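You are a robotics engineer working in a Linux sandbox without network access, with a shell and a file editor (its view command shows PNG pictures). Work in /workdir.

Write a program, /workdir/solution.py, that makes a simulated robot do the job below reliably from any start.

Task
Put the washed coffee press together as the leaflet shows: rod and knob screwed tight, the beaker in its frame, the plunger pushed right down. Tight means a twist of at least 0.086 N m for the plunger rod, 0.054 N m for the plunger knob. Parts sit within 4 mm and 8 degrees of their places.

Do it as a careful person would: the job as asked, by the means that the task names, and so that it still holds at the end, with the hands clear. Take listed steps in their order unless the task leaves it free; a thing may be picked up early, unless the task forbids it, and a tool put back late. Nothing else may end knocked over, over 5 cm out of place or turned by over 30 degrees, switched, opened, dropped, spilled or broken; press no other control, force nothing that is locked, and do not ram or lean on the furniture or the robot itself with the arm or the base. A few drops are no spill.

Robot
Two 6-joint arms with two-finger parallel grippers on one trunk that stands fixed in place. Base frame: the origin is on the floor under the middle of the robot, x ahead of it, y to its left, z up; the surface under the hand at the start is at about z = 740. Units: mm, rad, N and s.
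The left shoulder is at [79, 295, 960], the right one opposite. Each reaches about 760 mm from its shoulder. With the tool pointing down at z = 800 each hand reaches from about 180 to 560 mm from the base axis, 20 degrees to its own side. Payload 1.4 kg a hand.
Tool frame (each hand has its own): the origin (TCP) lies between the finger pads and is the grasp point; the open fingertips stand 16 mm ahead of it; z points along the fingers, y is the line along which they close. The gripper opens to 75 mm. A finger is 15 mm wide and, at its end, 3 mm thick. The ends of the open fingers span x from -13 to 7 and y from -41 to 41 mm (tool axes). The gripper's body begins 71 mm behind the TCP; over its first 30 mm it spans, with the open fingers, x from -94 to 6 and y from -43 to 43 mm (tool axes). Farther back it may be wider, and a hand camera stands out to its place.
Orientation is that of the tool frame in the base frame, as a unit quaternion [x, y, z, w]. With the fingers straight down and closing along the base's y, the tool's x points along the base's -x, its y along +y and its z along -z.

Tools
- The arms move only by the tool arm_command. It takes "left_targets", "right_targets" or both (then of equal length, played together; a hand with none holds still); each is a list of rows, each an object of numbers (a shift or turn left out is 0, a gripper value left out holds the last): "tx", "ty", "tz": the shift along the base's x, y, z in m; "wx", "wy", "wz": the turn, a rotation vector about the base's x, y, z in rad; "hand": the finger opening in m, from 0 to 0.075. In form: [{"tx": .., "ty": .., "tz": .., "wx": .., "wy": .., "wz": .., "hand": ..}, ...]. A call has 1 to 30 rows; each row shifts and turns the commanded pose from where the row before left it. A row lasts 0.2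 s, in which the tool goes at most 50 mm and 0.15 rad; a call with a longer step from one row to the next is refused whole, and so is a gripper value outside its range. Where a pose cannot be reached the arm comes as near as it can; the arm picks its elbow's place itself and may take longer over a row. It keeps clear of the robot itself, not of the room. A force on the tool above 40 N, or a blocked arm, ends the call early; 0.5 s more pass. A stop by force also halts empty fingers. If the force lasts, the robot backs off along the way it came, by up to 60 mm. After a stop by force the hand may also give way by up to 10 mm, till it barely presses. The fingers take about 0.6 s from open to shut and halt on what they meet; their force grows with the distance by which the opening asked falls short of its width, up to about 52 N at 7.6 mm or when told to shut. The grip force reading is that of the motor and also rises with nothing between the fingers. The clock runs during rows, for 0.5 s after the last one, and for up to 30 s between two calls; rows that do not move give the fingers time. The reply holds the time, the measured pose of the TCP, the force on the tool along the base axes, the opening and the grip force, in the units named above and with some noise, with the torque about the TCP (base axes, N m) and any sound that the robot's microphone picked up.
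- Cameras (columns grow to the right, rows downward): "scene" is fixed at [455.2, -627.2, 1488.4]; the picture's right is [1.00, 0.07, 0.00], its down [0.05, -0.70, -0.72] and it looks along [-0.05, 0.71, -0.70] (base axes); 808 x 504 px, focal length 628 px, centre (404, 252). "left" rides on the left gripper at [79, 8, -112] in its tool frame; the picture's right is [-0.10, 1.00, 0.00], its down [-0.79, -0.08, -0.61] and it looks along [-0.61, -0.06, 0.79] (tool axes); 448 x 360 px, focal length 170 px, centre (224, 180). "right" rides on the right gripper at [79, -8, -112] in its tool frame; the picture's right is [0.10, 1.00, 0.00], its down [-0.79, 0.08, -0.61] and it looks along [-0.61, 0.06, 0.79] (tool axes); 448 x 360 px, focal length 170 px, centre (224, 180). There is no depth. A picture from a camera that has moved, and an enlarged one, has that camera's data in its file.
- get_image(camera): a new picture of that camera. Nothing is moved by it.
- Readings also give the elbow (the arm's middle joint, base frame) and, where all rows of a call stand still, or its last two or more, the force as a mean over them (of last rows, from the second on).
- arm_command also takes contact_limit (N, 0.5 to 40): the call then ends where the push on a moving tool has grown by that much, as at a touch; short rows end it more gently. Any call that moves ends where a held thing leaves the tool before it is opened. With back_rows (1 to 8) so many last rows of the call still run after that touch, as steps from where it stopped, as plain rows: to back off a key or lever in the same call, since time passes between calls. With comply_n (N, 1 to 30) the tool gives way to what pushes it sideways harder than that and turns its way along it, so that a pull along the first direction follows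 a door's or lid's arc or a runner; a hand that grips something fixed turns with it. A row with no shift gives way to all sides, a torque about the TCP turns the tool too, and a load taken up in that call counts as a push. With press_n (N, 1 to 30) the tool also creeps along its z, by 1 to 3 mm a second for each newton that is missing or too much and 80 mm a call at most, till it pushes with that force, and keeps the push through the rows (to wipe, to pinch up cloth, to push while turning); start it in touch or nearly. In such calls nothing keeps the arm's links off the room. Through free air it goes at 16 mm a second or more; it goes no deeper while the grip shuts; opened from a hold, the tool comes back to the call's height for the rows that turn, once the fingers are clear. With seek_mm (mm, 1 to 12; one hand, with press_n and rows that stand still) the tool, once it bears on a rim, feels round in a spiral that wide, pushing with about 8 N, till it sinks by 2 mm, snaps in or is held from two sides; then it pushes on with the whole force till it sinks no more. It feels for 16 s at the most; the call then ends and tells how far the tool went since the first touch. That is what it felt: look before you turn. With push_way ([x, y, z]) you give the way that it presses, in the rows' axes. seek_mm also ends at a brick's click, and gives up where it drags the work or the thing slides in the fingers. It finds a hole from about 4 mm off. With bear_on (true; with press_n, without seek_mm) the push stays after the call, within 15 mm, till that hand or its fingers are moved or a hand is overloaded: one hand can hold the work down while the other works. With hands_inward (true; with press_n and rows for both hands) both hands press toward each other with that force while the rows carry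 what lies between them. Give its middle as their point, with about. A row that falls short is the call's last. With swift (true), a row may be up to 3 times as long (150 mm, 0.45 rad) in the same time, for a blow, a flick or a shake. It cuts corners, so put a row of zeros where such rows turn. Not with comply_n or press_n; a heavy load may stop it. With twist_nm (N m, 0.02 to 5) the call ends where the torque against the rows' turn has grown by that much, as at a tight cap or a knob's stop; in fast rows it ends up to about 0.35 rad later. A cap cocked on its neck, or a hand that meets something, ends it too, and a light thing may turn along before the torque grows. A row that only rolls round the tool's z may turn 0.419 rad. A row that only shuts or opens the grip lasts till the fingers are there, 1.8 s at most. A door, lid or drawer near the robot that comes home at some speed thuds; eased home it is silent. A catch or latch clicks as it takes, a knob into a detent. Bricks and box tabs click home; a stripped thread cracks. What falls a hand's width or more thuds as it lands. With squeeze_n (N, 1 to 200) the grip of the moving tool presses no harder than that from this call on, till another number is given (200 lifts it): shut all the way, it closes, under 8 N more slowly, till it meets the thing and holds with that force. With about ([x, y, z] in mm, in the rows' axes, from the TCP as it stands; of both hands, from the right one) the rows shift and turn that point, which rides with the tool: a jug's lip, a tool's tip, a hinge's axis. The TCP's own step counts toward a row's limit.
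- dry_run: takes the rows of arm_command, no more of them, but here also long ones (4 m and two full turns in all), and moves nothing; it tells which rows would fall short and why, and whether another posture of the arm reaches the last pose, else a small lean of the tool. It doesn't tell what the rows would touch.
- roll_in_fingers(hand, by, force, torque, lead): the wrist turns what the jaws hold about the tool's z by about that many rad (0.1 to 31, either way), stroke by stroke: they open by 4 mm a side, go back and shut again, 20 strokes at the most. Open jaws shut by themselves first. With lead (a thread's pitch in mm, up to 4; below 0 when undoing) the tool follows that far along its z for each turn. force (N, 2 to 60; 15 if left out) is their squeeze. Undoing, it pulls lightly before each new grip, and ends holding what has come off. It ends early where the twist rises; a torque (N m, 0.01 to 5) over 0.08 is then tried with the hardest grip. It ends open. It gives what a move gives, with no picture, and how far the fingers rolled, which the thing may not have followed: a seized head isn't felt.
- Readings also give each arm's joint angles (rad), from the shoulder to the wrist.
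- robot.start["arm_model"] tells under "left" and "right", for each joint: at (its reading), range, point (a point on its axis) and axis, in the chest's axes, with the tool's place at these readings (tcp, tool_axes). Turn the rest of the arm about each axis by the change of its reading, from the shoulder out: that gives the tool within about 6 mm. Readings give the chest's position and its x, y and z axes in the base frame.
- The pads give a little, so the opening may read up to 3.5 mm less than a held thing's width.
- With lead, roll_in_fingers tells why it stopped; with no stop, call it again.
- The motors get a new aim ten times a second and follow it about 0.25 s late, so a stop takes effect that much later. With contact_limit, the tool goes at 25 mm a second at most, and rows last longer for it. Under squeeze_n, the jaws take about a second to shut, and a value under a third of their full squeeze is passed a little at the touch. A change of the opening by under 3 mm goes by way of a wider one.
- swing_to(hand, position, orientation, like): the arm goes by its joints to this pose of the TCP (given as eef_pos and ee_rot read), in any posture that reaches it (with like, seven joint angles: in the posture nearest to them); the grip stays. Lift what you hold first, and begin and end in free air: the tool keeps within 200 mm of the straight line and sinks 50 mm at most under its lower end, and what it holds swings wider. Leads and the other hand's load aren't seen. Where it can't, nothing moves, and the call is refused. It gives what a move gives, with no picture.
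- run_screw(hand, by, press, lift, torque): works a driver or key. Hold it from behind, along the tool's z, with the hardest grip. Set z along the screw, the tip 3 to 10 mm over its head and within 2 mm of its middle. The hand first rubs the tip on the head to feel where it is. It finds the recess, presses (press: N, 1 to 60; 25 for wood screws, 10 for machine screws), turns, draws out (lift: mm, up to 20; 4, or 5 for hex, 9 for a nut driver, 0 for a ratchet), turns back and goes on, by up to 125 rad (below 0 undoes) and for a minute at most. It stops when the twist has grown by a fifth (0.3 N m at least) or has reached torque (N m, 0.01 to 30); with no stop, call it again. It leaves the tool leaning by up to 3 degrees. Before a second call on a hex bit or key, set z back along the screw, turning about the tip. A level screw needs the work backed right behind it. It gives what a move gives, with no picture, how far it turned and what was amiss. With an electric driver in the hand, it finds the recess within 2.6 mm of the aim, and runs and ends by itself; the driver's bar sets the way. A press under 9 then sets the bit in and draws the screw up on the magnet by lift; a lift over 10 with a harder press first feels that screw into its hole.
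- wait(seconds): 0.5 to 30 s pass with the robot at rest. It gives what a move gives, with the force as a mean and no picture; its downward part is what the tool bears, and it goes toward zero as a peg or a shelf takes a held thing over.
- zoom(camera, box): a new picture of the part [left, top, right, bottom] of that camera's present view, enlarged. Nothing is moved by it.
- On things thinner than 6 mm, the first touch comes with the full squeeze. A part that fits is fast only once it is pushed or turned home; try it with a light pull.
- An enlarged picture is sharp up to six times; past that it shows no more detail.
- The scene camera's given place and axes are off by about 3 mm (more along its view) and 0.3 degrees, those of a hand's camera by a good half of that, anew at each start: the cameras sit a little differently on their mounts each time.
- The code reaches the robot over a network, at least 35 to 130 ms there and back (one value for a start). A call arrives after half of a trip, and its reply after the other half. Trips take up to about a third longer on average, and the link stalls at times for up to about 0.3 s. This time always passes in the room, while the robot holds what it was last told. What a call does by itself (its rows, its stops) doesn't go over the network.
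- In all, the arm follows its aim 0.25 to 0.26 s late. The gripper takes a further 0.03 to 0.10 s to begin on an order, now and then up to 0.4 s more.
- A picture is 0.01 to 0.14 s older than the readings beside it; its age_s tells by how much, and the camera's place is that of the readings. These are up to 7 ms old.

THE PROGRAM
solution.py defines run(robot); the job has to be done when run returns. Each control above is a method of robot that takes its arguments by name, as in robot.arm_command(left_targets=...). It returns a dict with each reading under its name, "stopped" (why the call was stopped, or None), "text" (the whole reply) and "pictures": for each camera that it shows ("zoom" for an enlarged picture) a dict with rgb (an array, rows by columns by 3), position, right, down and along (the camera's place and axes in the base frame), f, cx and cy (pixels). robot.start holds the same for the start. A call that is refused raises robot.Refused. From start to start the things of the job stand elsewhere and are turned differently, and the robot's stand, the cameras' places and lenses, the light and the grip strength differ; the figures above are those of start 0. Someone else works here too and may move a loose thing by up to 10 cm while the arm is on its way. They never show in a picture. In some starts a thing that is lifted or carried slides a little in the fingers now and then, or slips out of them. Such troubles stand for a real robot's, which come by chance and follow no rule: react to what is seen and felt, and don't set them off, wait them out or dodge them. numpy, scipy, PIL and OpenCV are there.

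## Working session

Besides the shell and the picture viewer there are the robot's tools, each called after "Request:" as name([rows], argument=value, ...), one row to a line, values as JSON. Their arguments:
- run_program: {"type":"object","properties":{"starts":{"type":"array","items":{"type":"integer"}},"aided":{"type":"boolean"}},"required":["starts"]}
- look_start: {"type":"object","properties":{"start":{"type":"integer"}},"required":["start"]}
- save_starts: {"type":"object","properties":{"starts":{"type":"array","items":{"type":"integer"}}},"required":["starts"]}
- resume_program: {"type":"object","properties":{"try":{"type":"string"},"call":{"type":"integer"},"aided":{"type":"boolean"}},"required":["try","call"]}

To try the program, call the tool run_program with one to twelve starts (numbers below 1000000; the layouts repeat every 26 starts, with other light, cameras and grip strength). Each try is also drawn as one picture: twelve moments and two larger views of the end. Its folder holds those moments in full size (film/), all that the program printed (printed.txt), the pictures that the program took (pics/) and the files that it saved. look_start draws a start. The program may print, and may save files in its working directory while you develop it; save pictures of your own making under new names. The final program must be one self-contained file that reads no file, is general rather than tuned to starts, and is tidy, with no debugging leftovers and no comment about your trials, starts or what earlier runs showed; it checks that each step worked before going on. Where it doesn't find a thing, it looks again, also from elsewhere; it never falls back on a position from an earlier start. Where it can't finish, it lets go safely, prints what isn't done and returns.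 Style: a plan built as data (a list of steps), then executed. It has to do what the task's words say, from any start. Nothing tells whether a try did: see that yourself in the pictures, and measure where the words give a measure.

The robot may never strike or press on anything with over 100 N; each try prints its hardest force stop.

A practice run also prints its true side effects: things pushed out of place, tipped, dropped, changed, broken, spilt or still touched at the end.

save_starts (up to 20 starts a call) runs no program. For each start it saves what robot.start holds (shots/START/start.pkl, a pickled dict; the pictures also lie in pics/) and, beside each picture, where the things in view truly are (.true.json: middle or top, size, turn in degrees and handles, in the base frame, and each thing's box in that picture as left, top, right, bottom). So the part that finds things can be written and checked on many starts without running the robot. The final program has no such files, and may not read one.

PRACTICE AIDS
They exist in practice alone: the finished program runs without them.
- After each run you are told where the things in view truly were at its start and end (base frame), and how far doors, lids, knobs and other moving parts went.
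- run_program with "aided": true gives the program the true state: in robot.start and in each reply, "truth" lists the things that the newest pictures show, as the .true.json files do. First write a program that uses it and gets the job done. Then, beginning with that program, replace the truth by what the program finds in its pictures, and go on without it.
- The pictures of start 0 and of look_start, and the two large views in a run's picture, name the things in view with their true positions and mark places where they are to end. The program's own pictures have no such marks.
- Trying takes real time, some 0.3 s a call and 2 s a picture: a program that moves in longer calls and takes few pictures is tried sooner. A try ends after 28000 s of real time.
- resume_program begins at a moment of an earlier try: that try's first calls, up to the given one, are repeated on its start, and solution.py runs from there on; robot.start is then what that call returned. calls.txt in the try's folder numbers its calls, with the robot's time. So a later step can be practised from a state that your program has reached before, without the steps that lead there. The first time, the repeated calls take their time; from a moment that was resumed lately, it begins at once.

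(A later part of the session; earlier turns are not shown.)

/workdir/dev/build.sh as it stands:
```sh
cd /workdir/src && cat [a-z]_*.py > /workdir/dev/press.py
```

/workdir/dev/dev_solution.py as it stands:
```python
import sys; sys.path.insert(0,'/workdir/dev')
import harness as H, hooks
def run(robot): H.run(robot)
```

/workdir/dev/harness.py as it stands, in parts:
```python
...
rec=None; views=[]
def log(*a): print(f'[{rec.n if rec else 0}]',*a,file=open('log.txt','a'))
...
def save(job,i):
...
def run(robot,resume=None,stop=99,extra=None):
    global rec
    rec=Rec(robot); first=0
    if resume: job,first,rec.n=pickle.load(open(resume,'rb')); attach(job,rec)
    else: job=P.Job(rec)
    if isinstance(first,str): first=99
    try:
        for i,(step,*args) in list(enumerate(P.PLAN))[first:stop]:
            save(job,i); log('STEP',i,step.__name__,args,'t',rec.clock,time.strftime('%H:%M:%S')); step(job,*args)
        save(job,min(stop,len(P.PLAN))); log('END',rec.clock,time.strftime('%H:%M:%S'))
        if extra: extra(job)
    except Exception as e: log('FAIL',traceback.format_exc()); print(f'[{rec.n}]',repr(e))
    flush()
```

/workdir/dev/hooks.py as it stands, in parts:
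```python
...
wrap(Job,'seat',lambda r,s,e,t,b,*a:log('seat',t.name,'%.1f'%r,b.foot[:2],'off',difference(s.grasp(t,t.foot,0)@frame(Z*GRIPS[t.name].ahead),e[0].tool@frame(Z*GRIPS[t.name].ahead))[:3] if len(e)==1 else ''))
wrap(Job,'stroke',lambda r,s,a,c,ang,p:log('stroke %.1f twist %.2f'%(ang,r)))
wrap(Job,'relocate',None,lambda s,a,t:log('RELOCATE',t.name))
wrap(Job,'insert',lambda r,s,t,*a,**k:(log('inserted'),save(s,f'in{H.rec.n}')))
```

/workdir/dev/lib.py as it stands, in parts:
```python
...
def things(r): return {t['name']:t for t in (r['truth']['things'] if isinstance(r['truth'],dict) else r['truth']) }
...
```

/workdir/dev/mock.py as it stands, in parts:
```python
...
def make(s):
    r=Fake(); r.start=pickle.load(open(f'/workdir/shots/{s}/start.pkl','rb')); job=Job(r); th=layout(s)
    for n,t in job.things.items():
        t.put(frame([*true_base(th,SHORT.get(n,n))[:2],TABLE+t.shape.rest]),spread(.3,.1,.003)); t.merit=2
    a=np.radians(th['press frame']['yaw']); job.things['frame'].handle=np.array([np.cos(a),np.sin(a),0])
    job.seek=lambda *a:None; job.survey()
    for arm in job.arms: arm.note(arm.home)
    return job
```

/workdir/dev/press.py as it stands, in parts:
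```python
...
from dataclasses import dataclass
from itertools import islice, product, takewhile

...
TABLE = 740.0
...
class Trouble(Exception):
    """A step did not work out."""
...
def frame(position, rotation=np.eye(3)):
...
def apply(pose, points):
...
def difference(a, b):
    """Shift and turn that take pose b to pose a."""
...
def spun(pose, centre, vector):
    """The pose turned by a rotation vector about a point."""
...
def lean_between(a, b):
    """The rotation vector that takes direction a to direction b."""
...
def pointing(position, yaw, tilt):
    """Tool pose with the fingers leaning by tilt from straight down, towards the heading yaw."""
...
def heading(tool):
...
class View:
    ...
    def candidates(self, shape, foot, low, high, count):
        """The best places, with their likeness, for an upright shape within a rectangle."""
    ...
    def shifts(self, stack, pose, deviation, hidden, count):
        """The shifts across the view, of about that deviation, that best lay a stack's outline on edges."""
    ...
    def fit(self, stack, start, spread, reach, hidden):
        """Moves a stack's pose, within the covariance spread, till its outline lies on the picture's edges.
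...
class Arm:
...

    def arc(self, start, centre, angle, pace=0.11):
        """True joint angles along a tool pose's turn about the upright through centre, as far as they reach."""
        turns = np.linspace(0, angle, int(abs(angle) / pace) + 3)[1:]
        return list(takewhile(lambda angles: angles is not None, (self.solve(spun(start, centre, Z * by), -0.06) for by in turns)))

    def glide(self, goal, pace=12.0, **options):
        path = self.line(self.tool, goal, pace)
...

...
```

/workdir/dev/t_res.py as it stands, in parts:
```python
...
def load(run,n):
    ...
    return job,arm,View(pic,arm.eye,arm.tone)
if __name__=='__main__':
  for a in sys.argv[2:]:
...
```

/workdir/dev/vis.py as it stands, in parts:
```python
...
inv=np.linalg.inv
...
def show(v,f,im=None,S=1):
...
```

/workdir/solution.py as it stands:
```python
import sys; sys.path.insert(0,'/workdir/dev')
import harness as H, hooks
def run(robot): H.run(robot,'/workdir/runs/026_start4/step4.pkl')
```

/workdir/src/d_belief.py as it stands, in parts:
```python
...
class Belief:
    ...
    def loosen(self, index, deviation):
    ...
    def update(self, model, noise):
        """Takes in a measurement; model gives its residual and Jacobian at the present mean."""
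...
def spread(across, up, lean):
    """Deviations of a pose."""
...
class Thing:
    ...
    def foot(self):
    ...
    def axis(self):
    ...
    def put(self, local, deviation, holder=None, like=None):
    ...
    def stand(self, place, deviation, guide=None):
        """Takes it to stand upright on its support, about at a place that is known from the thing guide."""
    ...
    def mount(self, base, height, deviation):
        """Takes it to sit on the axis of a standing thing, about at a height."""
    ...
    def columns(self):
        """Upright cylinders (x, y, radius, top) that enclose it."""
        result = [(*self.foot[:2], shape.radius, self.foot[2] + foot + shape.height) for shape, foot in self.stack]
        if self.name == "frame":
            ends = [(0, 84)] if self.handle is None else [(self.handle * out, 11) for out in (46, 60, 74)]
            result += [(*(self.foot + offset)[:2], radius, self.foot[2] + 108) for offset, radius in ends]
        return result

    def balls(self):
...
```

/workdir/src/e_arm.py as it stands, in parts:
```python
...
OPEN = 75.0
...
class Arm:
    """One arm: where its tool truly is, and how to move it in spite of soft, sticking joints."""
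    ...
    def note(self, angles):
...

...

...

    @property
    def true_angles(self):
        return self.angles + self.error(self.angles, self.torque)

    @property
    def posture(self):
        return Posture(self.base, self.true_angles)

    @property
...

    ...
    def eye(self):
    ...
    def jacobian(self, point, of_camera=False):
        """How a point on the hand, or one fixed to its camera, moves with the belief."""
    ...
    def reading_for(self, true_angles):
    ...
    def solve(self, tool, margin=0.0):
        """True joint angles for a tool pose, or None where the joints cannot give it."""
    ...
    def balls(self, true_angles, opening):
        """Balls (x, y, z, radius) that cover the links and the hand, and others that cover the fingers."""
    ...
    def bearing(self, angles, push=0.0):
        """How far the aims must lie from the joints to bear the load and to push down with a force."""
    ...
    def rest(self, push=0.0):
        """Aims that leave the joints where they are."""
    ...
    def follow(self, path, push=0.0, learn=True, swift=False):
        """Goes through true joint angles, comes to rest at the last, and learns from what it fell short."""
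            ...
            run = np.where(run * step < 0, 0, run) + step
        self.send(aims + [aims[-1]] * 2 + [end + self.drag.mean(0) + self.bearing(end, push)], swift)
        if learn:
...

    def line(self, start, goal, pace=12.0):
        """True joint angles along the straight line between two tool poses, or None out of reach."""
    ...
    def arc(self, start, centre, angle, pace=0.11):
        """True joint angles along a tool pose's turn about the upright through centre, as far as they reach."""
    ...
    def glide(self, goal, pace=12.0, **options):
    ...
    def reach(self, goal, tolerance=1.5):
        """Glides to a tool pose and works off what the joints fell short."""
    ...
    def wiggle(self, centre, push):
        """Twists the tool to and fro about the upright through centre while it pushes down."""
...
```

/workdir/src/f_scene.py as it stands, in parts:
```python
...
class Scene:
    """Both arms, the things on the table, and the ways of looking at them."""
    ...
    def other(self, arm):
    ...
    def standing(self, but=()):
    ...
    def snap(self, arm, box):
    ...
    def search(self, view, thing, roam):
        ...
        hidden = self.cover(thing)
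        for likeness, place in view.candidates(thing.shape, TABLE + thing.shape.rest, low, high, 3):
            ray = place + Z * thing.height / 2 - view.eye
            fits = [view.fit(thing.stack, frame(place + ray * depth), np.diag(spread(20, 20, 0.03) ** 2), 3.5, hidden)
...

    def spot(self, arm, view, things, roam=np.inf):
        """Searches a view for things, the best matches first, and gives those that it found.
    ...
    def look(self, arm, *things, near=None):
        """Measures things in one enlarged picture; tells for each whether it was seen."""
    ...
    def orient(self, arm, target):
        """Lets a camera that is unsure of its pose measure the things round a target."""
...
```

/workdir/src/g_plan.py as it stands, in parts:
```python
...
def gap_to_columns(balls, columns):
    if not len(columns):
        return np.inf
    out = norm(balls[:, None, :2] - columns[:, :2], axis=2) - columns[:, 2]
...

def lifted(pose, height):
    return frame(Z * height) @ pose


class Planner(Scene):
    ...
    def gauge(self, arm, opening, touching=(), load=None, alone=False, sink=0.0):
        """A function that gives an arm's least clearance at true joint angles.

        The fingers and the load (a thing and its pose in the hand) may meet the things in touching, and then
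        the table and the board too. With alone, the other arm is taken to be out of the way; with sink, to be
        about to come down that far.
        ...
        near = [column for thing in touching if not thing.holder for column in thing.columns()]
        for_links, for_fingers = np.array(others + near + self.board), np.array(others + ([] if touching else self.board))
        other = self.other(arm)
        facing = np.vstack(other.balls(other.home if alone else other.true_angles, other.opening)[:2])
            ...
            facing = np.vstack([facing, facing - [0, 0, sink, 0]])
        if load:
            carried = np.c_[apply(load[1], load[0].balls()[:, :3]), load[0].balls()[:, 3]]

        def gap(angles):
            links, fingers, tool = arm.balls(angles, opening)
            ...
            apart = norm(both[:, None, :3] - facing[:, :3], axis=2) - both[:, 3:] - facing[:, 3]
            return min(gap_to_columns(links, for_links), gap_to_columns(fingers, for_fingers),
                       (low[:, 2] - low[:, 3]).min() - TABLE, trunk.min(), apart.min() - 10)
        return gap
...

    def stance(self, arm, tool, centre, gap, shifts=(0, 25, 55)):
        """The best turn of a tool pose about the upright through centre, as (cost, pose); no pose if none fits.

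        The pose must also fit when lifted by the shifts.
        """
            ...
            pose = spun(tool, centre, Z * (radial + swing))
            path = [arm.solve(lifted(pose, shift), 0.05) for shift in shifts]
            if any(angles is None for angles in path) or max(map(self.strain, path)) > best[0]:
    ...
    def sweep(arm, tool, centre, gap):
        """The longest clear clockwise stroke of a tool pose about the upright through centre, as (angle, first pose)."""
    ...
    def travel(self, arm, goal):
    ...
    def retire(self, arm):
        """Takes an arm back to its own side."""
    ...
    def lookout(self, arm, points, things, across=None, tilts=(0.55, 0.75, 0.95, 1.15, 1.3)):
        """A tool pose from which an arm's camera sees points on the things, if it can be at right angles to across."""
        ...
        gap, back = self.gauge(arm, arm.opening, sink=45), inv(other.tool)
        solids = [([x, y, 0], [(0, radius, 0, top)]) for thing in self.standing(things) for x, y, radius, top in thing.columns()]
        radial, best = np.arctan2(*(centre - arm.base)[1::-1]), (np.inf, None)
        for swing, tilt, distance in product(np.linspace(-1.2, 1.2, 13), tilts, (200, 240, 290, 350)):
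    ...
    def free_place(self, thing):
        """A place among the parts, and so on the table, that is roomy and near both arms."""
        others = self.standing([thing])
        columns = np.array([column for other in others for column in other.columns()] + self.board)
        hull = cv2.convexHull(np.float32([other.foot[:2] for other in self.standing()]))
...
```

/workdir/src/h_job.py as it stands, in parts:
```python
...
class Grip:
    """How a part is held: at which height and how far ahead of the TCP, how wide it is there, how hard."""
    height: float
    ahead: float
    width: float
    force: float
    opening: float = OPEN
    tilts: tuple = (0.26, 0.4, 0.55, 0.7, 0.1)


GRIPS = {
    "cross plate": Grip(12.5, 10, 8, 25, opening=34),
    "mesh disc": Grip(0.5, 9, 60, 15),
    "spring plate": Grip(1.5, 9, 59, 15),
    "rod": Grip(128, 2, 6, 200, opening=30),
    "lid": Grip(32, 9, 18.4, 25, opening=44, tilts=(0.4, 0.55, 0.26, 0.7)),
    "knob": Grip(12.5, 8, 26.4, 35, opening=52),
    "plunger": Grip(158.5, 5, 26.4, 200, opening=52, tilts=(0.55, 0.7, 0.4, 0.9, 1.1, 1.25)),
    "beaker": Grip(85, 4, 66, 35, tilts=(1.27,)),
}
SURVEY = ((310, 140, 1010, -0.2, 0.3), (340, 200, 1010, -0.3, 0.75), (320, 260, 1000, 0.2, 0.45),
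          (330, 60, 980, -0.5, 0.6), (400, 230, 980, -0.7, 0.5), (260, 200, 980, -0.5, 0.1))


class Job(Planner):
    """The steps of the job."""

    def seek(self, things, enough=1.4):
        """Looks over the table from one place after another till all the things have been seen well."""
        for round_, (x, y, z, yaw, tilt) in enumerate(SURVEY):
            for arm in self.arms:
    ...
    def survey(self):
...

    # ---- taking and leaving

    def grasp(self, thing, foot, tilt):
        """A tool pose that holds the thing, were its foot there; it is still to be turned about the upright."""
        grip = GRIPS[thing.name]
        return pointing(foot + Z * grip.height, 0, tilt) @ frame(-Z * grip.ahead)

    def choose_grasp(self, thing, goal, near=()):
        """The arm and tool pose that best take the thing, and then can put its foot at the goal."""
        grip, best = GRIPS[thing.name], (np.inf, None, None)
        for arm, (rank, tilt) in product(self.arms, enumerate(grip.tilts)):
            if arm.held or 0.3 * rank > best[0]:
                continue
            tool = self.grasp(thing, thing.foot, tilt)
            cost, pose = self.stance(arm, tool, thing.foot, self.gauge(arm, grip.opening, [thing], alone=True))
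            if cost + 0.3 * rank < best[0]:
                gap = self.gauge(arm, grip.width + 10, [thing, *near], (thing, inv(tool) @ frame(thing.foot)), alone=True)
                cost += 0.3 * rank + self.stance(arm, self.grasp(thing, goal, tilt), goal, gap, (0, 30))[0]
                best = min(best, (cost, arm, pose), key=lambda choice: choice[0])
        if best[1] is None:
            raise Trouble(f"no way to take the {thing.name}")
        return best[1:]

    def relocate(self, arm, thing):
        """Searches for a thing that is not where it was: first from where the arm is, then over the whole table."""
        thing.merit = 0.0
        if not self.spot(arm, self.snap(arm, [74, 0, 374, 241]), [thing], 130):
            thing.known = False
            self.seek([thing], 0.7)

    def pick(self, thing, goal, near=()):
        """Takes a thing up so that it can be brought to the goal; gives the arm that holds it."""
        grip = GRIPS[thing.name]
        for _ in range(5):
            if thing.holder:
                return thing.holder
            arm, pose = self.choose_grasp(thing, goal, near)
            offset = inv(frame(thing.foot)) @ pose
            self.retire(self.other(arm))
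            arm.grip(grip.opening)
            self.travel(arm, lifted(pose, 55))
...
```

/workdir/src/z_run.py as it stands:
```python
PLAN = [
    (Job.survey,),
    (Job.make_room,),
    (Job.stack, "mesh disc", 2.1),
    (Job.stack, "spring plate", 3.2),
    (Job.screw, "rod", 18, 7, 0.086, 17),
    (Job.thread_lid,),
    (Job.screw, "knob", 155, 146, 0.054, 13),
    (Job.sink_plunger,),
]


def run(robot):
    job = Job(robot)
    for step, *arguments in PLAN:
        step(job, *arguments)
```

View /workdir/tmp/a.png

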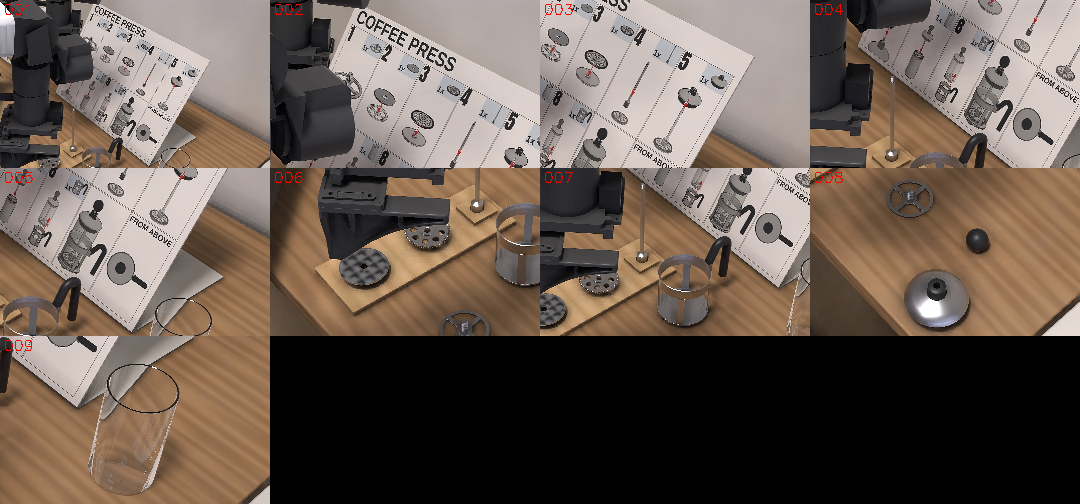

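View /workdir/runs/002_start0/pics/004_zoom.png

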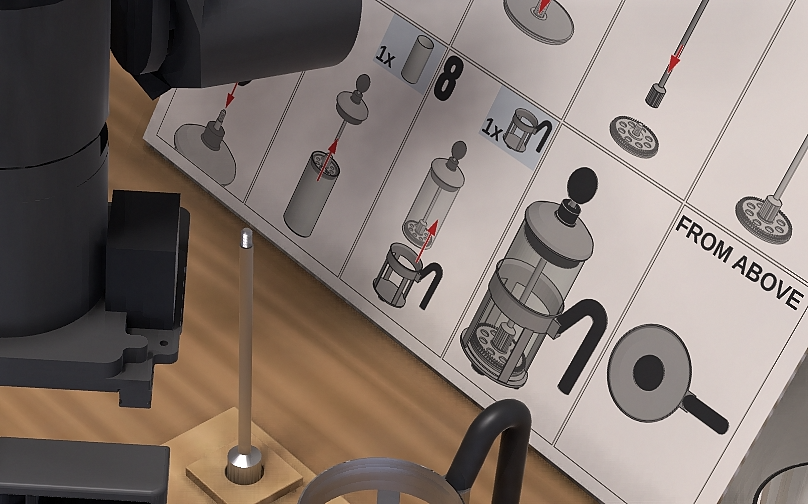

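```bash
cd /workdir; cp -r src src_old2; python3 - <<'E'
def sub(f,a,b):
    s=open(f).read(); assert s.count(a)==1,(f,a,s.count(a)); open(f,'w').write(s.replace(a,b))
g='src/g_plan.py'
sub(g,'''def lifted(pose, height):
    return frame(Z * height) @ pose
''','''def lifted(tool, height, back=0.0):
    """A tool pose raised, and drawn back against its heading."""
    return frame(Z * height - back * np.cross(tool[:3, 1], Z)) @ tool
''')
sub(g,'''        The fingers and the load (a thing and its pose in the hand) may meet the things in touching, and then
        the table and the board too. With alone''','''        The fingers and the load (a thing and its pose in the hand) may meet the things in touching, and then
        the table and the board too. With alone''')
sub(g,'''        for_links, for_fingers = np.array(others + near + self.board), np.array(others + ([] if touching else self.board))
''','''        handles = [column for thing in self.standing() for column in thing.handle_columns()]
        loose = others + ([] if touching else self.board)
        for_links, for_fingers = np.array(others + near + handles + self.board), np.array(loose + handles)
        for_load = np.array(loose + [column for thing in self.standing(touching) for column in thing.handle_columns()])
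''')
sub(g,'''        if load:
            carried = np.c_[apply(load[1], load[0].balls()[:, :3]), load[0].balls()[:, 3]]
''','''        carried = np.c_[apply(load[1], load[0].balls()[:, :3]), load[0].balls()[:, 3]] if load else np.zeros((0, 4))
''')
sub(g,'''            if load:
                fingers = np.vstack([fingers, np.c_[apply(tool, carried[:, :3]), carried[:, 3]]])
            both = np.vstack([links, fingers])
''','''            cargo = np.c_[apply(tool, carried[:, :3]), carried[:, 3]]
            both = np.vstack([links, fingers, cargo])
''')
sub(g,"gap_to_columns(fingers, for_fingers),\n","gap_to_columns(fingers, for_fingers), gap_to_columns(cargo, for_load),\n")
sub(g,"    if not len(columns):\n        return np.inf","    if not len(columns) or not len(balls):\n        return np.inf")
sub(g,"def stance(self, arm, tool, centre, gap, shifts=(0, 25, 55)):","def stance(self, arm, tool, centre, gap, shifts):")
sub(g,"The pose must also fit when lifted by the shifts.","The pose must also fit when it is lifted and drawn back by each of the shifts.")
sub(g,"arm.solve(lifted(pose, shift), 0.05) for shift in shifts]","arm.solve(lifted(pose, *shift), 0.05) for shift in [(0, 0), *shifts]]")
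sub(g,"for x, y, radius, top in thing.columns()]","for x, y, radius, top in\n                  thing.columns() + thing.handle_columns()]")
sub(g,"for column in other.columns()] + self.board)","for column in other.columns() + other.handle_columns()] + self.board)")
d='src/d_belief.py'
sub(d,'''        result = [(*self.foot[:2], shape.radius, self.foot[2] + foot + shape.height) for shape, foot in self.stack]
        if self.name == "frame":
            ends = [(0, 84)] if self.handle is None else [(self.handle * out, 11) for out in (46, 60, 74)]
            result += [(*(self.foot + offset)[:2], radius, self.foot[2] + 108) for offset, radius in ends]
        return result
''','''        return [(*self.foot[:2], shape.radius, self.foot[2] + foot + shape.height) for shape, foot in self.stack]

    def handle_columns(self):
        """Upright cylinders that enclose the frame's handle, or every place where it may be."""
        ends = [(0, 84)] if self.handle is None else [(self.handle * out, 9) for out in (48, 60, 73)]
        return [(*(self.foot + offset)[:2], radius, self.foot[2] + 108) for offset, radius in ends if self.name == "frame"]
''')
sub(d,'''    @property
    def local(self):''','''    @property
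    def face(self):
        """The widest shape, by which the thing is recognised, and the height of its foot."""
        return max(self.stack, key=lambda entry: entry[0].radius)

    @property
    def local(self):''')
f='src/f_scene.py'
sub(f,'''        for likeness, place in view.candidates(thing.shape, TABLE + thing.shape.rest, low, high, 3):
''','''        shape, rise = thing.face
        for likeness, place in view.candidates(shape, TABLE + thing.shape.rest + rise, low, high, 3):
            place = place - Z * rise
''')
s=open('src/h_job.py').read()
head=s[:s.index('    # ---- taking and leaving')]
head=head.replace('''    """How a part is held: at which height and how far ahead of the TCP, how wide it is there, how hard."""''','''    """How a part is held: at which height and how far ahead of the TCP, how wide it is there, how hard.

    The hand leans by one of the tilts, and comes and goes the way (up, back).
    """''').replace('''0.7, 0.1)
''','''0.7, 0.1)
    way: tuple = (1, 0)

    def clear(self, distance):
        return distance * np.array(self.way)


@dataclass
class Fitting:
    """How a part goes onto another; heights are on the axis of that other one.

    The part's entry, a height on its own axis, is lined up with the mouth within tolerance and dipped in.
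    The hand then takes it further by slide, and its foot ends at seat.
    """
    part: str
    onto: str
    mouth: float
    seat: float
    dip: float
    tolerance: float
    entry: float = 0.0
    slide: float = 0.0
''').replace('Grip(85, 4, 66, 35, tilts=(1.27,))','Grip(86, 8, 66, 35, tilts=(1.27, 1.15, 1.38), way=(0, 1))')
body='''    # ---- taking and leaving

    def grasp(self, thing, foot, tilt):
        """A tool pose that holds the thing, were its foot there; it is still to be turned about the upright."""
        grip = GRIPS[thing.name]
        return pointing(foot + Z * grip.height, 0, tilt) @ frame(-Z * grip.ahead)

    def delivery(self, arm, thing, tool, goal, near, slide):
        """The best turn of a tool pose that holds a thing at the goal, slides it down and leaves it, as (cost, pose)."""
        grip = GRIPS[thing.name]
        gap = self.gauge(arm, grip.width + 10, [thing, *near], (thing, inv(tool) @ frame(goal)), alone=True)
        return self.stance(arm, tool, goal, gap, [(30, 0), (-slide, 0), grip.clear(45) - [slide, 0]])

    def choose_grasp(self, thing, goal, near, slide):
        """The arm and tool pose that best take the thing, and then can put its foot at the goal."""
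        grip, best = GRIPS[thing.name], (np.inf, None, None)
        for arm, (rank, tilt) in product(self.arms, enumerate(grip.tilts)):
            if arm.held or 0.3 * rank > best[0]:
                continue
            gap = self.gauge(arm, grip.opening, [thing], alone=True)
            cost, pose = self.stance(arm, self.grasp(thing, thing.foot, tilt), thing.foot, gap, [(30, 0), grip.clear(55)])
            if cost + 0.3 * rank < best[0]:
                cost += 0.3 * rank + self.delivery(arm, thing, self.grasp(thing, goal, tilt), goal, near, slide)[0]
                best = min(best, (cost, arm, pose), key=lambda choice: choice[0])
        if best[1] is None:
            raise Trouble(f"no way to take the {thing.name}")
        return best[1:]

    def relocate(self, arm, thing):
        """Searches for a thing that is not where it was: first from where the arm is, then over the whole table."""
        thing.merit = 0.0
        if not self.spot(arm, self.snap(arm, [74, 0, 374, 241]), [thing], 130):
            thing.known = False
            self.seek([thing], 0.7)

    def pick(self, thing, goal, near=(), slide=0.0):
        """Takes a thing up so that it can be brought to the goal; gives the arm that holds it."""
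        grip = GRIPS[thing.name]
        for _ in range(5):
            if thing.holder:
                return thing.holder
            arm, pose = self.choose_grasp(thing, goal, near, slide)
            offset = inv(frame(thing.foot)) @ pose
            self.retire(self.other(arm))
            self.travel(arm, lifted(pose, *grip.clear(55)))
            arm.grip(grip.opening)
            if not self.look(arm, thing)[0]:
                self.relocate(arm, thing)
                continue
            arm.glide(lifted(frame(thing.foot) @ offset, *grip.clear(12 + 20 * grip.way[1])))
            if self.look(arm, thing)[0]:
                arm.reach(frame(thing.foot) @ offset)
                self.close_on(arm, thing)
            if not thing.holder:
                arm.grip(grip.opening)
                arm.glide(lifted(frame(thing.foot) @ offset, *grip.clear(55)))
        raise Trouble(f"could not take the {thing.name}")

    def close_on(self, arm, thing):
        """Shuts the fingers on a thing and lifts it, if it comes along."""
        grip = GRIPS[thing.name]
        arm.grip(0, grip.force)
        if not self.between(arm, thing):
            return
        local, place = inv(arm.tool) @ thing.pose, thing.foot
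        local[1, 3] -= apply(local, Z * grip.height)[1]
        thing.put(local, [1.5, 0.8, 1.5, 0.02, 0.05, 0.02], arm)
        arm.held = thing
        arm.glide(lifted(arm.tool, 30), 6)
        if not self.between(arm, thing):
            arm.held = None
            thing.stand(place, 3, thing)

    @staticmethod
    def between(arm, thing):
        """Whether the fingers stand as wide as the thing."""
        return -4 < arm.opening - GRIPS[thing.name].width < 2

    def release(self, arm):
        thing = arm.held
        arm.send([arm.rest()])
        arm.grip(min(GRIPS[thing.name].width + 18, OPEN))
        arm.held = None

    def carry(self, arm, goal, near=(), slide=0.0):
        """Brings an arm's load, upright, to a little above the place where its foot is to be."""
        thing = arm.held
        tool = frame(goal - thing.foot) @ spun(arm.tool, thing.foot, lean_between(thing.axis, Z))
        pose = self.delivery(arm, thing, tool, goal, near, slide)[1]
        if pose is None:
            raise Trouble(f"no way to bring the {thing.name} to its place")
        self.travel(arm, lifted(pose, 30))

    def lower(self, arm, place, push=0.0):
        """Takes an arm's load down, upright, till its foot is at a place; the push sets in on the way."""
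        thing = arm.held
        path = arm.line(arm.tool, frame(place - thing.foot) @ spun(arm.tool, thing.foot, lean_between(thing.axis, Z)), 5)
        if path is None:
            raise Trouble(f"the {arm.side} arm cannot lower the {thing.name}")
        arm.follow(path, np.linspace(0, push, len(path)), learn=False)

    def set_down(self, arm, place):
        thing = arm.held
        self.carry(arm, place)
        self.look(arm, thing)
        self.lower(arm, place - Z * 2)
        place = thing.foot
        self.release(arm)
        thing.stand(place, 2, thing)
        arm.glide(lifted(arm.tool, *GRIPS[thing.name].clear(45)))
        if not self.look(arm, thing)[0]:
            raise Trouble(f"the {thing.name} does not stand where it was put")

    # ---- putting one part on another

    def watch(self, eyes, arm, target, mouth, covered=False):
        """Measures an arm's load and its target with the cameras of the eyes; a covered target need not show."""
        thing = arm.held
        for _ in range(2):
            seen = np.array([self.look(eye, target, thing, near=target.point(mouth)) for eye in eyes]).any(0)
            if not self.between(arm, thing):
                raise Trouble(f"the {thing.name} is out of the hand")
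            if seen[1] and (seen[0] or covered):
                return
            self.belief.loosen(target.index, spread(3, 0, 0) * ~seen[0])
            self.belief.loosen(thing.index, spread(3, 3, 0.1) * ~seen[1])
        raise Trouble(f"lost sight of the {thing.name} or the {target.name}")

    def align(self, arm, target, fit, hover=9.0):
        """Holds the load so that a turn of the shoulder alone takes its entry to the mouth; gives how far it is above."""
        thing = arm.held
        for _ in range(12):
            self.watch([self.other(arm), arm], arm, target, fit.mouth)
            point, goal = thing.point(fit.entry), target.point(fit.mouth)
            way, lean = arm.posture.jacobian(point)[:3, 1], lean_between(thing.axis, target.axis)
            above = (point - goal)[2]
            miss = norm(point - goal - way * above / way[2])
            if norm(lean) > 0.04 or miss > 5 or not 3 < above < hover + 7:
                arm.glide(frame(goal + way * hover / way[2] - point) @ spun(arm.tool, point, lean), 6)
            elif miss > fit.tolerance:
                arm.trim(point, goal, way, fit.tolerance / 2)
            else:
                return above
        raise Trouble(f"could not line the {thing.name} up")

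    def entered(self, eyes, arm, target, fit):
        """Whether the entry of an arm's load is seen to be dipped into the target's mouth."""
        thing = arm.held
        self.belief.loosen(target.index, spread(2, 0, 0))
        self.belief.loosen(thing.index, [0.5, 0.2, 0.5, 0.01, 0.03, 0.01])
        self.watch(eyes, arm, target, fit.mouth, covered=True)
        offset = thing.point(fit.entry) - target.point(fit.mouth)
        inside = offset[2] < -0.6 * fit.dip and norm(offset[:2]) < 7 and thing.axis[2] > 0.99
        if inside:
            target.stand(thing.point(fit.entry), 1.5, thing)
        return inside

    def present(self, thing, target, fit):
        """Holds a thing over its target, with the other hand's camera looking on; gives the arm that holds it."""
        arm = self.pick(thing, target.point(fit.mouth - fit.entry), [target], fit.slide)
        watcher = self.other(arm)
        self.retire(watcher)
        self.carry(arm, target.point(fit.mouth - fit.entry), [target], fit.slide)
        self.look(arm, thing, target)
        points = np.array([target.point(fit.mouth + up) + out for up in (-8, 0, 10, 25) for out in (0 * X, 8 * X, -8 * X, 8 * Y, -8 * Y)])
        self.travel(watcher, self.lookout(watcher, points, [target], points[0] - arm.eye[:3, 3]))
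        self.orient(watcher, target)
        return arm

    def insert(self, fit):
        """Takes a part and dips it onto or into its target; gives the arm that holds it, the part and the target.

        The last bit is a turn of the shoulder alone: the other joints stick meanwhile, which makes that way true.
        """
        thing, target = self.things[fit.part], self.things[fit.onto]
        arm = self.present(thing, target, fit)
        for _ in range(4):
            descent = self.align(arm, target, fit) + fit.dip + 3
            shoulder = np.eye(6)[1] / -arm.posture.jacobian(thing.point(fit.entry))[2, 1]
            arm.follow([arm.true_angles + shoulder * down for down in np.linspace(0, descent, 9)[1:]], learn=False)
            for again in (True, False):
                if self.entered([self.other(arm), arm], arm, target, fit):
                    return arm, thing, target
                if again:
                    arm.wiggle(thing.point(fit.entry), 3)
            arm.glide(lifted(arm.tool, 14), 6)
        raise Trouble(f"the {thing.name} does not go onto the {target.name}")

    def seat(self, eyes, thing, base, height, doubt):
        """Measures how high a thing sits on a base that was just let go."""
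        base.stand(base.foot, 2, base)
        thing.mount(base, height, spread(0.25, doubt, 0.01))
        if not np.any([self.look(eye, base, thing, near=thing.foot) for eye in eyes], 0)[1]:
            raise Trouble(f"the {thing.name} is not seen on the {base.name}")
        return (thing.foot - base.foot)[2]

    def leave(self, arm, base, fit, doubt=2.0):
        """Lets a part go, draws the hand off, and adds the part to its base if it is seen at its seat."""
        thing = arm.held
        self.release(arm)
        thing.mount(base, fit.seat, spread(0.25, doubt, 0.01))
        arm.glide(lifted(arm.tool, *GRIPS[thing.name].clear(max(45, fit.slide + 15))))
        if self.seat(self.arms, thing, base, fit.seat, doubt) > fit.seat + 1.25 * doubt:
            raise Trouble(f"the {thing.name} is not down on the {base.name}")
        self.join(base, thing, fit.seat)

    @staticmethod
    def join(base, thing, height):
        base.parts.update({name: height + foot for name, foot in thing.parts.items()})
        thing.known = False

    def stroke(self, arm, centre, angle, push):
        """Turns the tool clockwise about the upright, pushing down harder towards the end; gives the twist there."""
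        path = arm.arc(arm.tool, centre, -angle, 0.22)
        arm.send(arm.leads(path, np.interp(np.arange(len(path))[::-1], [3, 7], [push, 7])), swift=True)
        twist = arm.twist
        arm.send([arm.rest()])
        return twist

    # ---- the steps

    def make_room(self):
        """Stands the cross plate where both hands can work on it."""
        base = self.things["cross plate"]
        place = self.free_place(base)
        if norm(place - base.foot) > 1:
            self.set_down(self.pick(base, place), place)

    def stack(self, fit):
        """Lays a part over the stud or the rod, takes it down as far as the hand can go, and lets it settle."""
        arm, thing, base = self.insert(fit)
        if fit.slide:
            self.lower(arm, base.point(fit.mouth - fit.entry - fit.slide))
        self.leave(arm, base, fit, 2 + fit.slide / 40)

    def screw(self, fit, tight, push):
        """Screws a part on, stroke by stroke, till it is at its seat and the twist has grown by more than tight."""
        arm, thing, base = self.insert(fit)
        grip = GRIPS[thing.name]
        self.retire(self.other(arm))
        self.stroke(arm, thing.point(grip.height), 1.5, 7)
        if not self.entered([arm], arm, base, fit):
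            raise Trouble(f"the {thing.name} has come off the thread")
        height, twists = (thing.foot - base.foot)[2], []
        self.release(arm)
        thing.mount(base, height, spread(0.25, 1.5, 0.01))
        for _ in range(26):
            gap = self.gauge(arm, arm.opening, [thing, base])
            angle, pose = max((self.sweep(arm, self.grasp(thing, thing.foot, tilt), thing.foot, gap) for tilt in (0.26, 0.4)),
                              key=lambda sweep: round(sweep[0], 1))
            offset, back = inv(frame(thing.foot)) @ pose, (heading(pose) - heading(arm.tool) + 1) % (2 * np.pi) - 1
            arm.follow(arm.arc(spun(pose, thing.foot, -Z * back), thing.foot, back, 0.22), swift=True)
            height = self.seat([arm], thing, base, height - 0.4, 1.0)
            if norm(difference(frame(thing.foot) @ offset, arm.tool)[:3]) > 2.5:
                arm.reach(frame(thing.foot) @ offset, 2.5)
            arm.grip(0, grip.force)
            if not self.between(arm, thing):
                raise Trouble(f"the fingers missed the {thing.name}")
            twists.append(self.stroke(arm, thing.point(grip.height), angle, push))
            arm.grip(grip.width + 18)
            if height < fit.seat + 1.5 and len(twists) > 4 and twists[-1] - np.median(twists[:6]) > 1.25 * tight:
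                arm.glide(lifted(arm.tool, 45))
                self.seat([arm], thing, base, fit.seat, 1.0)
                self.join(base, thing, fit.seat)
                return
        raise Trouble(f"the {thing.name} does not get tight")

    def sink_plunger(self, fit, push):
        """Puts the plunger into the beaker and pushes it to the bottom; the lid stays behind on the rim."""
        self.things[fit.part].name = "plunger"
        arm, plunger, beaker = self.insert(fit)
        self.lower(arm, beaker.point(fit.seat), push)
        plunger.parts["lid"] = fit.mouth - 13 - fit.seat
        beaker.stand(plunger.foot, 2, plunger)
        self.leave(arm, beaker, fit)

    def frame_beaker(self, fit, push):
        """Stands the beaker, with all that is in it, in the frame."""
        arm, beaker, holder = self.insert(fit)
        self.lower(arm, holder.point(fit.seat), push)
        holder.stand(beaker.foot, 2, beaker)
        self.leave(arm, holder, fit)


'''
open('src/h_job.py','w').write(head+body)
sub('src/e_arm.py',"self.bearing(end, push)], swift)","self.bearing(end, np.max(push))], swift)")
open('src/z_run.py','w').write('''PLAN = [
    ("find the parts", Job.survey),
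    ("stand the cross plate within reach of both hands", Job.make_room),
    ("lay the mesh disc on the cross plate", Job.stack,
     Fitting("mesh disc", "cross plate", mouth=18, seat=2.1, dip=6, tolerance=0.5)),
    ("lay the spring plate on the mesh disc", Job.stack,
     Fitting("spring plate", "cross plate", mouth=18, seat=3.2, dip=6, tolerance=0.5)),
    ("screw the rod tight", Job.screw,
     Fitting("rod", "cross plate", mouth=18, seat=7, dip=3, tolerance=0.45), 0.086, 17),
    ("slide the lid onto the rod", Job.stack,
     Fitting("lid", "cross plate", mouth=155, seat=10, dip=10, tolerance=0.5, entry=20, slide=65)),
    ("screw the knob tight", Job.screw,
     Fitting("knob", "cross plate", mouth=155, seat=146, dip=3, tolerance=0.45), 0.054, 13),
    ("push the plunger right down in the beaker", Job.sink_plunger,
     Fitting("cross plate", "beaker", mouth=118.5, seat=3, dip=8, tolerance=0.7, slide=115), 10),
    ("stand the beaker in its frame", Job.frame_beaker,
     Fitting("beaker", "frame", mouth=73, seat=5.5, dip=8, tolerance=0.6, slide=67), 4),
]


def run(robot):
    job = Job(robot)
    for _, step, *arguments in PLAN:
        step(job, *arguments)
''')
sub('dev/harness.py',"for i,(step,*args) in","for i,(_,step,*args) in")
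sub('dev/harness.py',"step.__name__,args,","_,")
sub('dev/hooks.py',"lambda r,s,t,*a,**k:(log('inserted'),save(s,f'in{H.rec.n}'))","lambda r,s,t,*a,**k:log('inserted')")
E
sh dev/build.sh
cat > dev/sim.py <<'E'
"""Runs the whole plan with an ideal robot and ideal sight, to test the planning."""
import sys,traceback,time; sys.path.insert(0,'/workdir/dev')
import os; os.environ['OMP_NUM_THREADS']='1'; os.environ['OPENBLAS_NUM_THREADS']='1'
from mock import *
np.set_printoptions(precision=2,suppress=True,linewidth=200)
notes=[]; cur={}
def send(s,aims,swift=False):
    s.note(s.reading_for(cur['end']) if cur.get('end') is not None else s.angles); cur['end']=None
Arm.send=send
L=Arm.leads
def leads(s,path,push=0.): cur['end']=path[-1]; cur['rows']=cur.get('rows',0)+len(path); return [s.angles]
Arm.leads=leads
Arm.anchor=lambda s:None
def trim(s,point,goal,free,tol):
    miss=(np.eye(3)-np.outer(free,free)/(free@free))@(goal-point); s.note(s.reading_for(solve(s.base,frame(miss)@s.tool)))
Arm.trim=trim
def grip(s,o,f=200):
    if o: s.opening=o
    else:
        t=min([t for t in cur['job'].things.values() if t.known and t.name in GRIPS],key=lambda t:norm(t.point(GRIPS[t.name].height)-s.tool[:3,3])); s.opening=GRIPS[t.name].width-2
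Arm.grip=grip
Scene.look=lambda s,arm,*th,near=None:[True]*len(th)
Scene.orient=lambda *a:None
S=Job.stroke
def stroke(s,arm,c,a,p):
    S(s,arm,c,a,p); cur['n']=cur.get('n',0)+1; cur['ang']=a; return .1+.2*(cur['n']>7)
Job.stroke=stroke
SE=Job.seat
def seat(s,eyes,t,b,h,d): return SE(s,eyes,t,b,min(h,cur['fit'].seat),d)
Job.seat=seat
CG=Job.choose_grasp
def cg(s,t,*a):
    r=CG(s,t,*a); notes.append(f'{t.name[:2]}:{r[0].side[0]}{np.arccos(-r[1][2,2]):.2f}'); return r
Job.choose_grasp=cg
def variant(s,k):
    job=make(s)
    if k:
        rng=np.random.default_rng(1000*s+k); T=job.things
        if k%2:
            for t in T.values(): t.put(frame(t.foot*[1,-1,1]),spread(.3,.1,.003))
        shift=np.r_[rng.uniform(-20,20),rng.uniform(-30,30),0]
        for t in T.values(): t.put(frame(t.foot+shift),spread(.3,.1,.003))
        for n in rng.permutation(['cross plate','lid','knob','frame','beaker'])[:2]:
            for _ in range(50):
                a=rng.uniform(0,7); p=T[n].foot+rng.uniform(30,90)*np.array([np.cos(a),np.sin(a),0])
                if 260<p[0]<660 and all(norm((p-o.foot)[:2])>o.shape.radius+T[n].shape.radius+45+25*('frame' in (o.name,n)) for o in T.values() if o is not T[n]): T[n].put(frame(p),spread(.3,.1,.003)); break
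        for _ in range(50):
            a=rng.uniform(0,7); T['frame'].handle=np.array([np.cos(a),np.sin(a),0])
            if all(norm((T['frame'].foot+75*T['frame'].handle-o.foot)[:2])>o.shape.radius+20 for o in T.values() if o.name!='frame'): break
        job.survey()
    return job
def one(sk):
    s,k=sk; notes.clear(); cur.clear(); job=cur['job']=variant(s,k); t0=time.time(); ok=True
    try:
        for label,step,*a in PLAN[1:]:
            cur.update(n=0,fit=a[0] if a else None); step(job,*a)
            if step is Job.screw: notes.append('sw%.1f'%cur['ang'])
    except Trouble as e: notes.append(f'FAIL {step.__name__}: {e} @'+traceback.extract_tb(sys.exc_info()[2])[-2].name); ok=False; pickle.dump(job.things and {n:(t.foot,t.known) for n,t in job.things.items()},open(f'/workdir/tmp/fail{s}_{k}.pkl','wb'))
    except Exception as e: notes.append(traceback.format_exc()[-500:]); ok=False
    return ok,f'{s}/{k} {time.time()-t0:.0f}s '+' '.join(notes)
if __name__=='__main__':
    from multiprocessing import Pool
    ks=eval(sys.argv[1]); ss=eval(sys.argv[2]) if len(sys.argv)>2 else range(13)
    res=Pool(2).map(one,[(s,k) for k in ks for s in ss],1)
    for ok,t in res:
        if not ok or len(res)<=13: print(t if len(res)<=13 else t.split()[0]+' '+t[t.find('FAIL'):])
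    print(sum(r[0] for r in res),'of',len(res))
E
sed -i 's/job.seek=lambda \*a:None; job.survey()/job.seek=lambda *a:None; job.survey()/' dev/mock.py; time python3 dev/sim.py '[0]'
```

```text
0/0 13s cr:l0.26 me:r0.26 sp:r0.40 ro:l0.26 sw3.2 li:r0.40 kn:r0.26 sw3.2 pl:r1.25 be:r1.27
1/0 5s me:l0.26 sp:l0.40 ro:l0.55 FAIL screw: the rod has come off the thread @one
2/0 5s cr:r0.26 me:r0.26 sp:r0.40 ro:l0.55 FAIL screw: the left arm cannot reach its goal @screw
3/0 8s me:l0.26 sp:l0.55 ro:l0.55 sw3.2 li:r0.40 kn:r0.26 sw3.2 pl:r0.70 be:r1.15
4/0 8s me:l0.26 sp:l0.55 ro:l0.26 sw3.2 li:r0.40 kn:r0.26 sw3.2 pl:r0.55 be:r1.15
5/0 11s cr:r0.26 me:l0.26 sp:l0.40 ro:l0.40 sw3.2 li:r0.40 kn:r0.26 sw3.2 pl:r0.55 be:l1.27
6/0 12s cr:r0.26 me:r0.26 sp:l0.40 ro:l0.40 sw3.2 li:r0.40 kn:r0.26 sw3.2 pl:r0.55 be:l1.27
7/0 7s cr:l0.55 me:l0.26 sp:l0.55 ro:l0.40 FAIL screw: the rod has come off the thread @one
8/0 7s cr:l0.26 me:l0.26 sp:l0.40 ro:l0.55 sw3.2 li:l0.55 kn:l0.55 FAIL screw: the left arm cannot reach its goal @screw
9/0 18s cr:r0.26 me:r0.26 sp:r0.40 ro:l0.55 sw1.4 li:l0.55 kn:r0.26 sw3.2 pl:r0.55 be:l1.15
10/0 12s cr:l0.26 me:l0.26 sp:l0.40 ro:l0.70 sw3.2 li:r0.40 kn:r0.26 sw3.2 pl:r0.70 be:l1.15
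11/0 3s cr:r0.26 me:l0.26 sp:l0.40 ro:l0.26 FAIL screw: the rod has come off the thread @one
12/0 7s cr:l0.26 me:l0.26 sp:l0.40 ro:l0.40 sw3.2 li:l0.40 kn:l0.26 sw3.2 pl:r0.90 be:r1.15
8 of 13
real	1m1.670s
user	1m55.780s
sys	0m0.327s
```

```bash
cd /workdir; cat > dev/ed.py <<'E'
def sub(f,a,b):
    f='/workdir/'+f; s=open(f).read(); assert s.count(a)==1,(f,a,s.count(a)); open(f,'w').write(s.replace(a,b))
def span(f,a,b,new):
    f='/workdir/'+f; s=open(f).read(); assert s.count(a)==1,(f,a,s.count(a)); i=s.index(a); j=s.index(b,i+1) if b else len(s); open(f,'w').write(s[:i]+new+s[j:])
A,B,C,D,E,F,G,H,Z=['src/'+n+'.py' for n in 'a_geometry b_shapes c_vision d_belief e_arm f_scene g_plan h_job z_run'.split()]
E
cd dev; python3 - <<'E'
from ed import *
span(E,'    def arc(self','    def glide','''    def arc(self, start, centre, angle, pace=0.11):
        """True joint angles along a tool pose's turn about the upright through centre, as far as they reach."""
        path = [self.solve(spun(start, centre, Z * by), -0.06) for by in np.linspace(0, angle, int(abs(angle) / pace) + 3)[1:]]
        return [angles for angles in path if angles is not None] or [self.true_angles]

''')
sub(A,'islice, product, takewhile','islice, product')
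span(H,'    def stroke(self','    # ---- the steps','''    def stroke(self, arm, start, centre, angle, push):
        """Turns a tool pose clockwise about the upright, pushing down harder towards the end; gives the twist there."""
        path = arm.arc(start, centre, -angle, 0.22)
        arm.send(arm.leads(path, np.interp(np.arange(len(path))[::-1], [3, 7], [push, 7])), swift=True)
        twist = arm.twist
        arm.send([arm.rest()])
        return twist

    def winding(self, arm, thing, base, tilt):
        """The longest stroke with which an arm can turn a thing on its base, as (angle, first pose)."""
        gap = self.gauge(arm, GRIPS[thing.name].width + 18, [thing, base], alone=True)
        return self.sweep(arm, self.grasp(thing, thing.foot, tilt), thing.foot, gap)

''')
span(H,'    def screw(self','    def sink_plunger','''    def start_thread(self, fit):
        """Sets a part on its thread with a first turn, and lets it go."""
        arm, thing, base = self.insert(fit)
        self.retire(self.other(arm))
        self.stroke(arm, self.upright(arm), thing.foot, 1.5, 7)
        if not self.entered([arm], arm, base, fit):
            raise Trouble(f"the {thing.name} has come off the thread")
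        height = (thing.foot - base.foot)[2]
        self.release(arm)
        thing.mount(base, height, spread(0.25, 1.5, 0.01))
        arm.glide(lifted(arm.tool, 45))

    def tighten(self, fit, tight, push):
        """Screws a part down, stroke by stroke, till it is at its seat and the twist has grown by more than tight."""
        thing, base, grip = self.things[fit.part], self.things[fit.onto], GRIPS[fit.part]
        angle, pose, arm, tilt = max(((*self.winding(arm, thing, base, tilt), arm, tilt)
                                      for tilt, arm in product((0.26, 0.4, 0.55), self.arms)), key=lambda way: way[0] - way[3])
        if angle < 0.7:
            raise Trouble(f"no way to turn the {thing.name}")
        self.retire(self.other(arm))
        self.travel(arm, lifted(pose, 45))
        arm.grip(grip.width + 18)
        height, twists = (thing.foot - base.foot)[2], []
        while len(twists) * angle < 80:
            offset = inv(frame(thing.foot)) @ pose
            height = self.seat([arm], thing, base, height - 0.13 * angle, 1.0)
            if norm(difference(frame(thing.foot) @ offset, arm.tool)[:3]) > 2.5:
                arm.reach(frame(thing.foot) @ offset, 2.5)
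            arm.grip(0, grip.force)
            if not self.between(arm, thing):
                raise Trouble(f"the fingers missed the {thing.name}")
            twists.append(self.stroke(arm, arm.tool, thing.point(grip.height), angle, push))
            arm.grip(grip.width + 18)
            if height < fit.seat + 1.5 and len(twists) > 4 and twists[-1] - np.median(twists[:6]) > 1.25 * tight:
                arm.glide(lifted(arm.tool, 45))
                self.seat([arm], thing, base, fit.seat, 1.0)
                self.join(base, thing, fit.seat)
                return
            angle, pose = self.winding(arm, thing, base, tilt)
            if pose is None:
                break
            back = (heading(pose) - heading(arm.tool) + 1) % (2 * np.pi) - 1
            arm.follow(arm.arc(spun(pose, thing.foot, -Z * back), thing.foot, back, 0.22), swift=True)
        raise Trouble(f"the {thing.name} does not get tight")

''')
sub(H,'''    def carry(self''','''    @staticmethod
    def upright(arm):
        """The tool pose that stands an arm's load upright on its foot."""
        return spun(arm.tool, arm.held.foot, lean_between(arm.held.axis, Z))

    def carry(self''')
sub(H,"tool = frame(goal - thing.foot) @ spun(arm.tool, thing.foot, lean_between(thing.axis, Z))","tool = frame(goal - thing.foot) @ self.upright(arm)")
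sub(H,"frame(place - thing.foot) @ spun(arm.tool, thing.foot, lean_between(thing.axis, Z)), 5)","frame(place - thing.foot) @ self.upright(arm), 5)")
sub(H,"clear(max(45, fit.slide + 15))))","clear(max(45, base.point(base.height + 35)[2] - arm.tool[2, 3]))))")
span(Z,'PLAN = [','def run','''MESH = Fitting("mesh disc", "cross plate", mouth=18, seat=2.1, dip=6, tolerance=0.5)
SPRING = Fitting("spring plate", "cross plate", mouth=18, seat=3.2, dip=6, tolerance=0.5)
ROD = Fitting("rod", "cross plate", mouth=18, seat=7, dip=3, tolerance=0.45)
LID = Fitting("lid", "cross plate", mouth=155, seat=7, dip=10, tolerance=0.5, entry=20, slide=88)
KNOB = Fitting("knob", "cross plate", mouth=155, seat=146, dip=3, tolerance=0.45)
PLUNGER = Fitting("cross plate", "beaker", mouth=118.5, seat=3, dip=8, tolerance=0.7, slide=115)
BEAKER = Fitting("beaker", "frame", mouth=73, seat=5.5, dip=8, tolerance=0.6, slide=67)

PLAN = [
    ("find the parts", Job.survey),
    ("stand the cross plate within reach of both hands", Job.make_room),
    ("lay the mesh disc on the cross plate", Job.stack, MESH),
    ("lay the spring plate on the mesh disc", Job.stack, SPRING),
    ("set the rod on its thread", Job.start_thread, ROD),
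    ("screw the rod tight", Job.tighten, ROD, 0.086, 17),
    ("slide the lid onto the rod", Job.stack, LID),
    ("set the knob on its thread", Job.start_thread, KNOB),
    ("screw the knob tight", Job.tighten, KNOB, 0.054, 13),
    ("push the plunger right down in the beaker", Job.sink_plunger, PLUNGER, 10),
    ("stand the beaker in its frame", Job.frame_beaker, BEAKER, 4),
]


''')
sub('dev/sim.py',"def stroke(s,arm,c,a,p):\n    S(s,arm,c,a,p)","def stroke(s,arm,st,c,a,p):\n    S(s,arm,st,c,a,p)")
sub('dev/sim.py',"Job.screw","Job.tighten")
sub('dev/hooks.py',"lambda r,s,a,c,ang,p:","lambda r,s,a,st,c,ang,p:")
E
cd ..; sh dev/build.sh; cp dev/dev_solution.py solution.py; time python3 dev/sim.py '[0]'
```

```text
0/0 11s cr:l0.26 me:r0.26 sp:r0.40 ro:l0.26 sw3.2 li:r0.55 kn:r0.26 FAIL tighten: no free way for the left arm @tighten
1/0 16s me:l0.26 sp:l0.40 ro:l0.55 sw3.2 li:r0.55 kn:r0.26 sw3.2 pl:r0.55 be:r1.15
2/0 9s cr:r0.26 me:r0.26 sp:r0.40 ro:l0.55 FAIL start_thread: the left arm cannot reach its goal @start_thread
3/0 16s me:l0.26 sp:l0.55 ro:l0.55 sw3.2 li:l0.55 kn:r0.26 sw3.2 pl:r0.70 be:r1.15
4/0 16s me:l0.26 sp:l0.55 ro:l0.26 sw3.2 li:r0.55 kn:r0.26 sw3.2 pl:r0.55 be:r1.15
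5/0 14s cr:r0.26 me:l0.26 sp:l0.40 ro:l0.40 sw3.2 li:r0.55 kn:r0.26 sw3.2 pl:r0.55 be:l1.27
6/0 15s cr:r0.26 me:r0.26 sp:l0.40 ro:l0.40 sw3.2 li:r0.55 kn:r0.26 sw3.2 pl:r0.55 be:l1.27
7/0 16s cr:l0.55 me:l0.26 sp:l0.55 ro:l0.40 sw3.2 li:r0.55 kn:l0.26 sw3.2 pl:r0.55 be:r1.15
8/0 10s cr:l0.26 me:l0.26 sp:l0.40 ro:l0.55 sw3.2 li:l0.70 kn:l0.55 FAIL start_thread: the left arm cannot reach its goal @start_thread
9/0 7s cr:r0.26 me:r0.26 sp:r0.40 ro:l0.55 FAIL start_thread: the left arm cannot reach its goal @start_thread
10/0 14s cr:l0.26 me:l0.26 sp:l0.40 ro:l0.70 sw3.2 li:r0.55 kn:r0.26 sw3.2 pl:r0.70 be:l1.15
11/0 14s cr:r0.26 me:l0.26 sp:l0.40 ro:l0.26 sw3.2 li:r0.55 kn:r0.26 sw3.2 pl:r0.55 be:l1.15
12/0 14s cr:l0.26 me:l0.26 sp:l0.40 ro:l0.40 sw3.2 li:l0.55 kn:l0.26 sw3.2 pl:r0.90 be:r1.15
9 of 13
real	1m34.056s
user	2m50.576s
sys	0m0.637s
```

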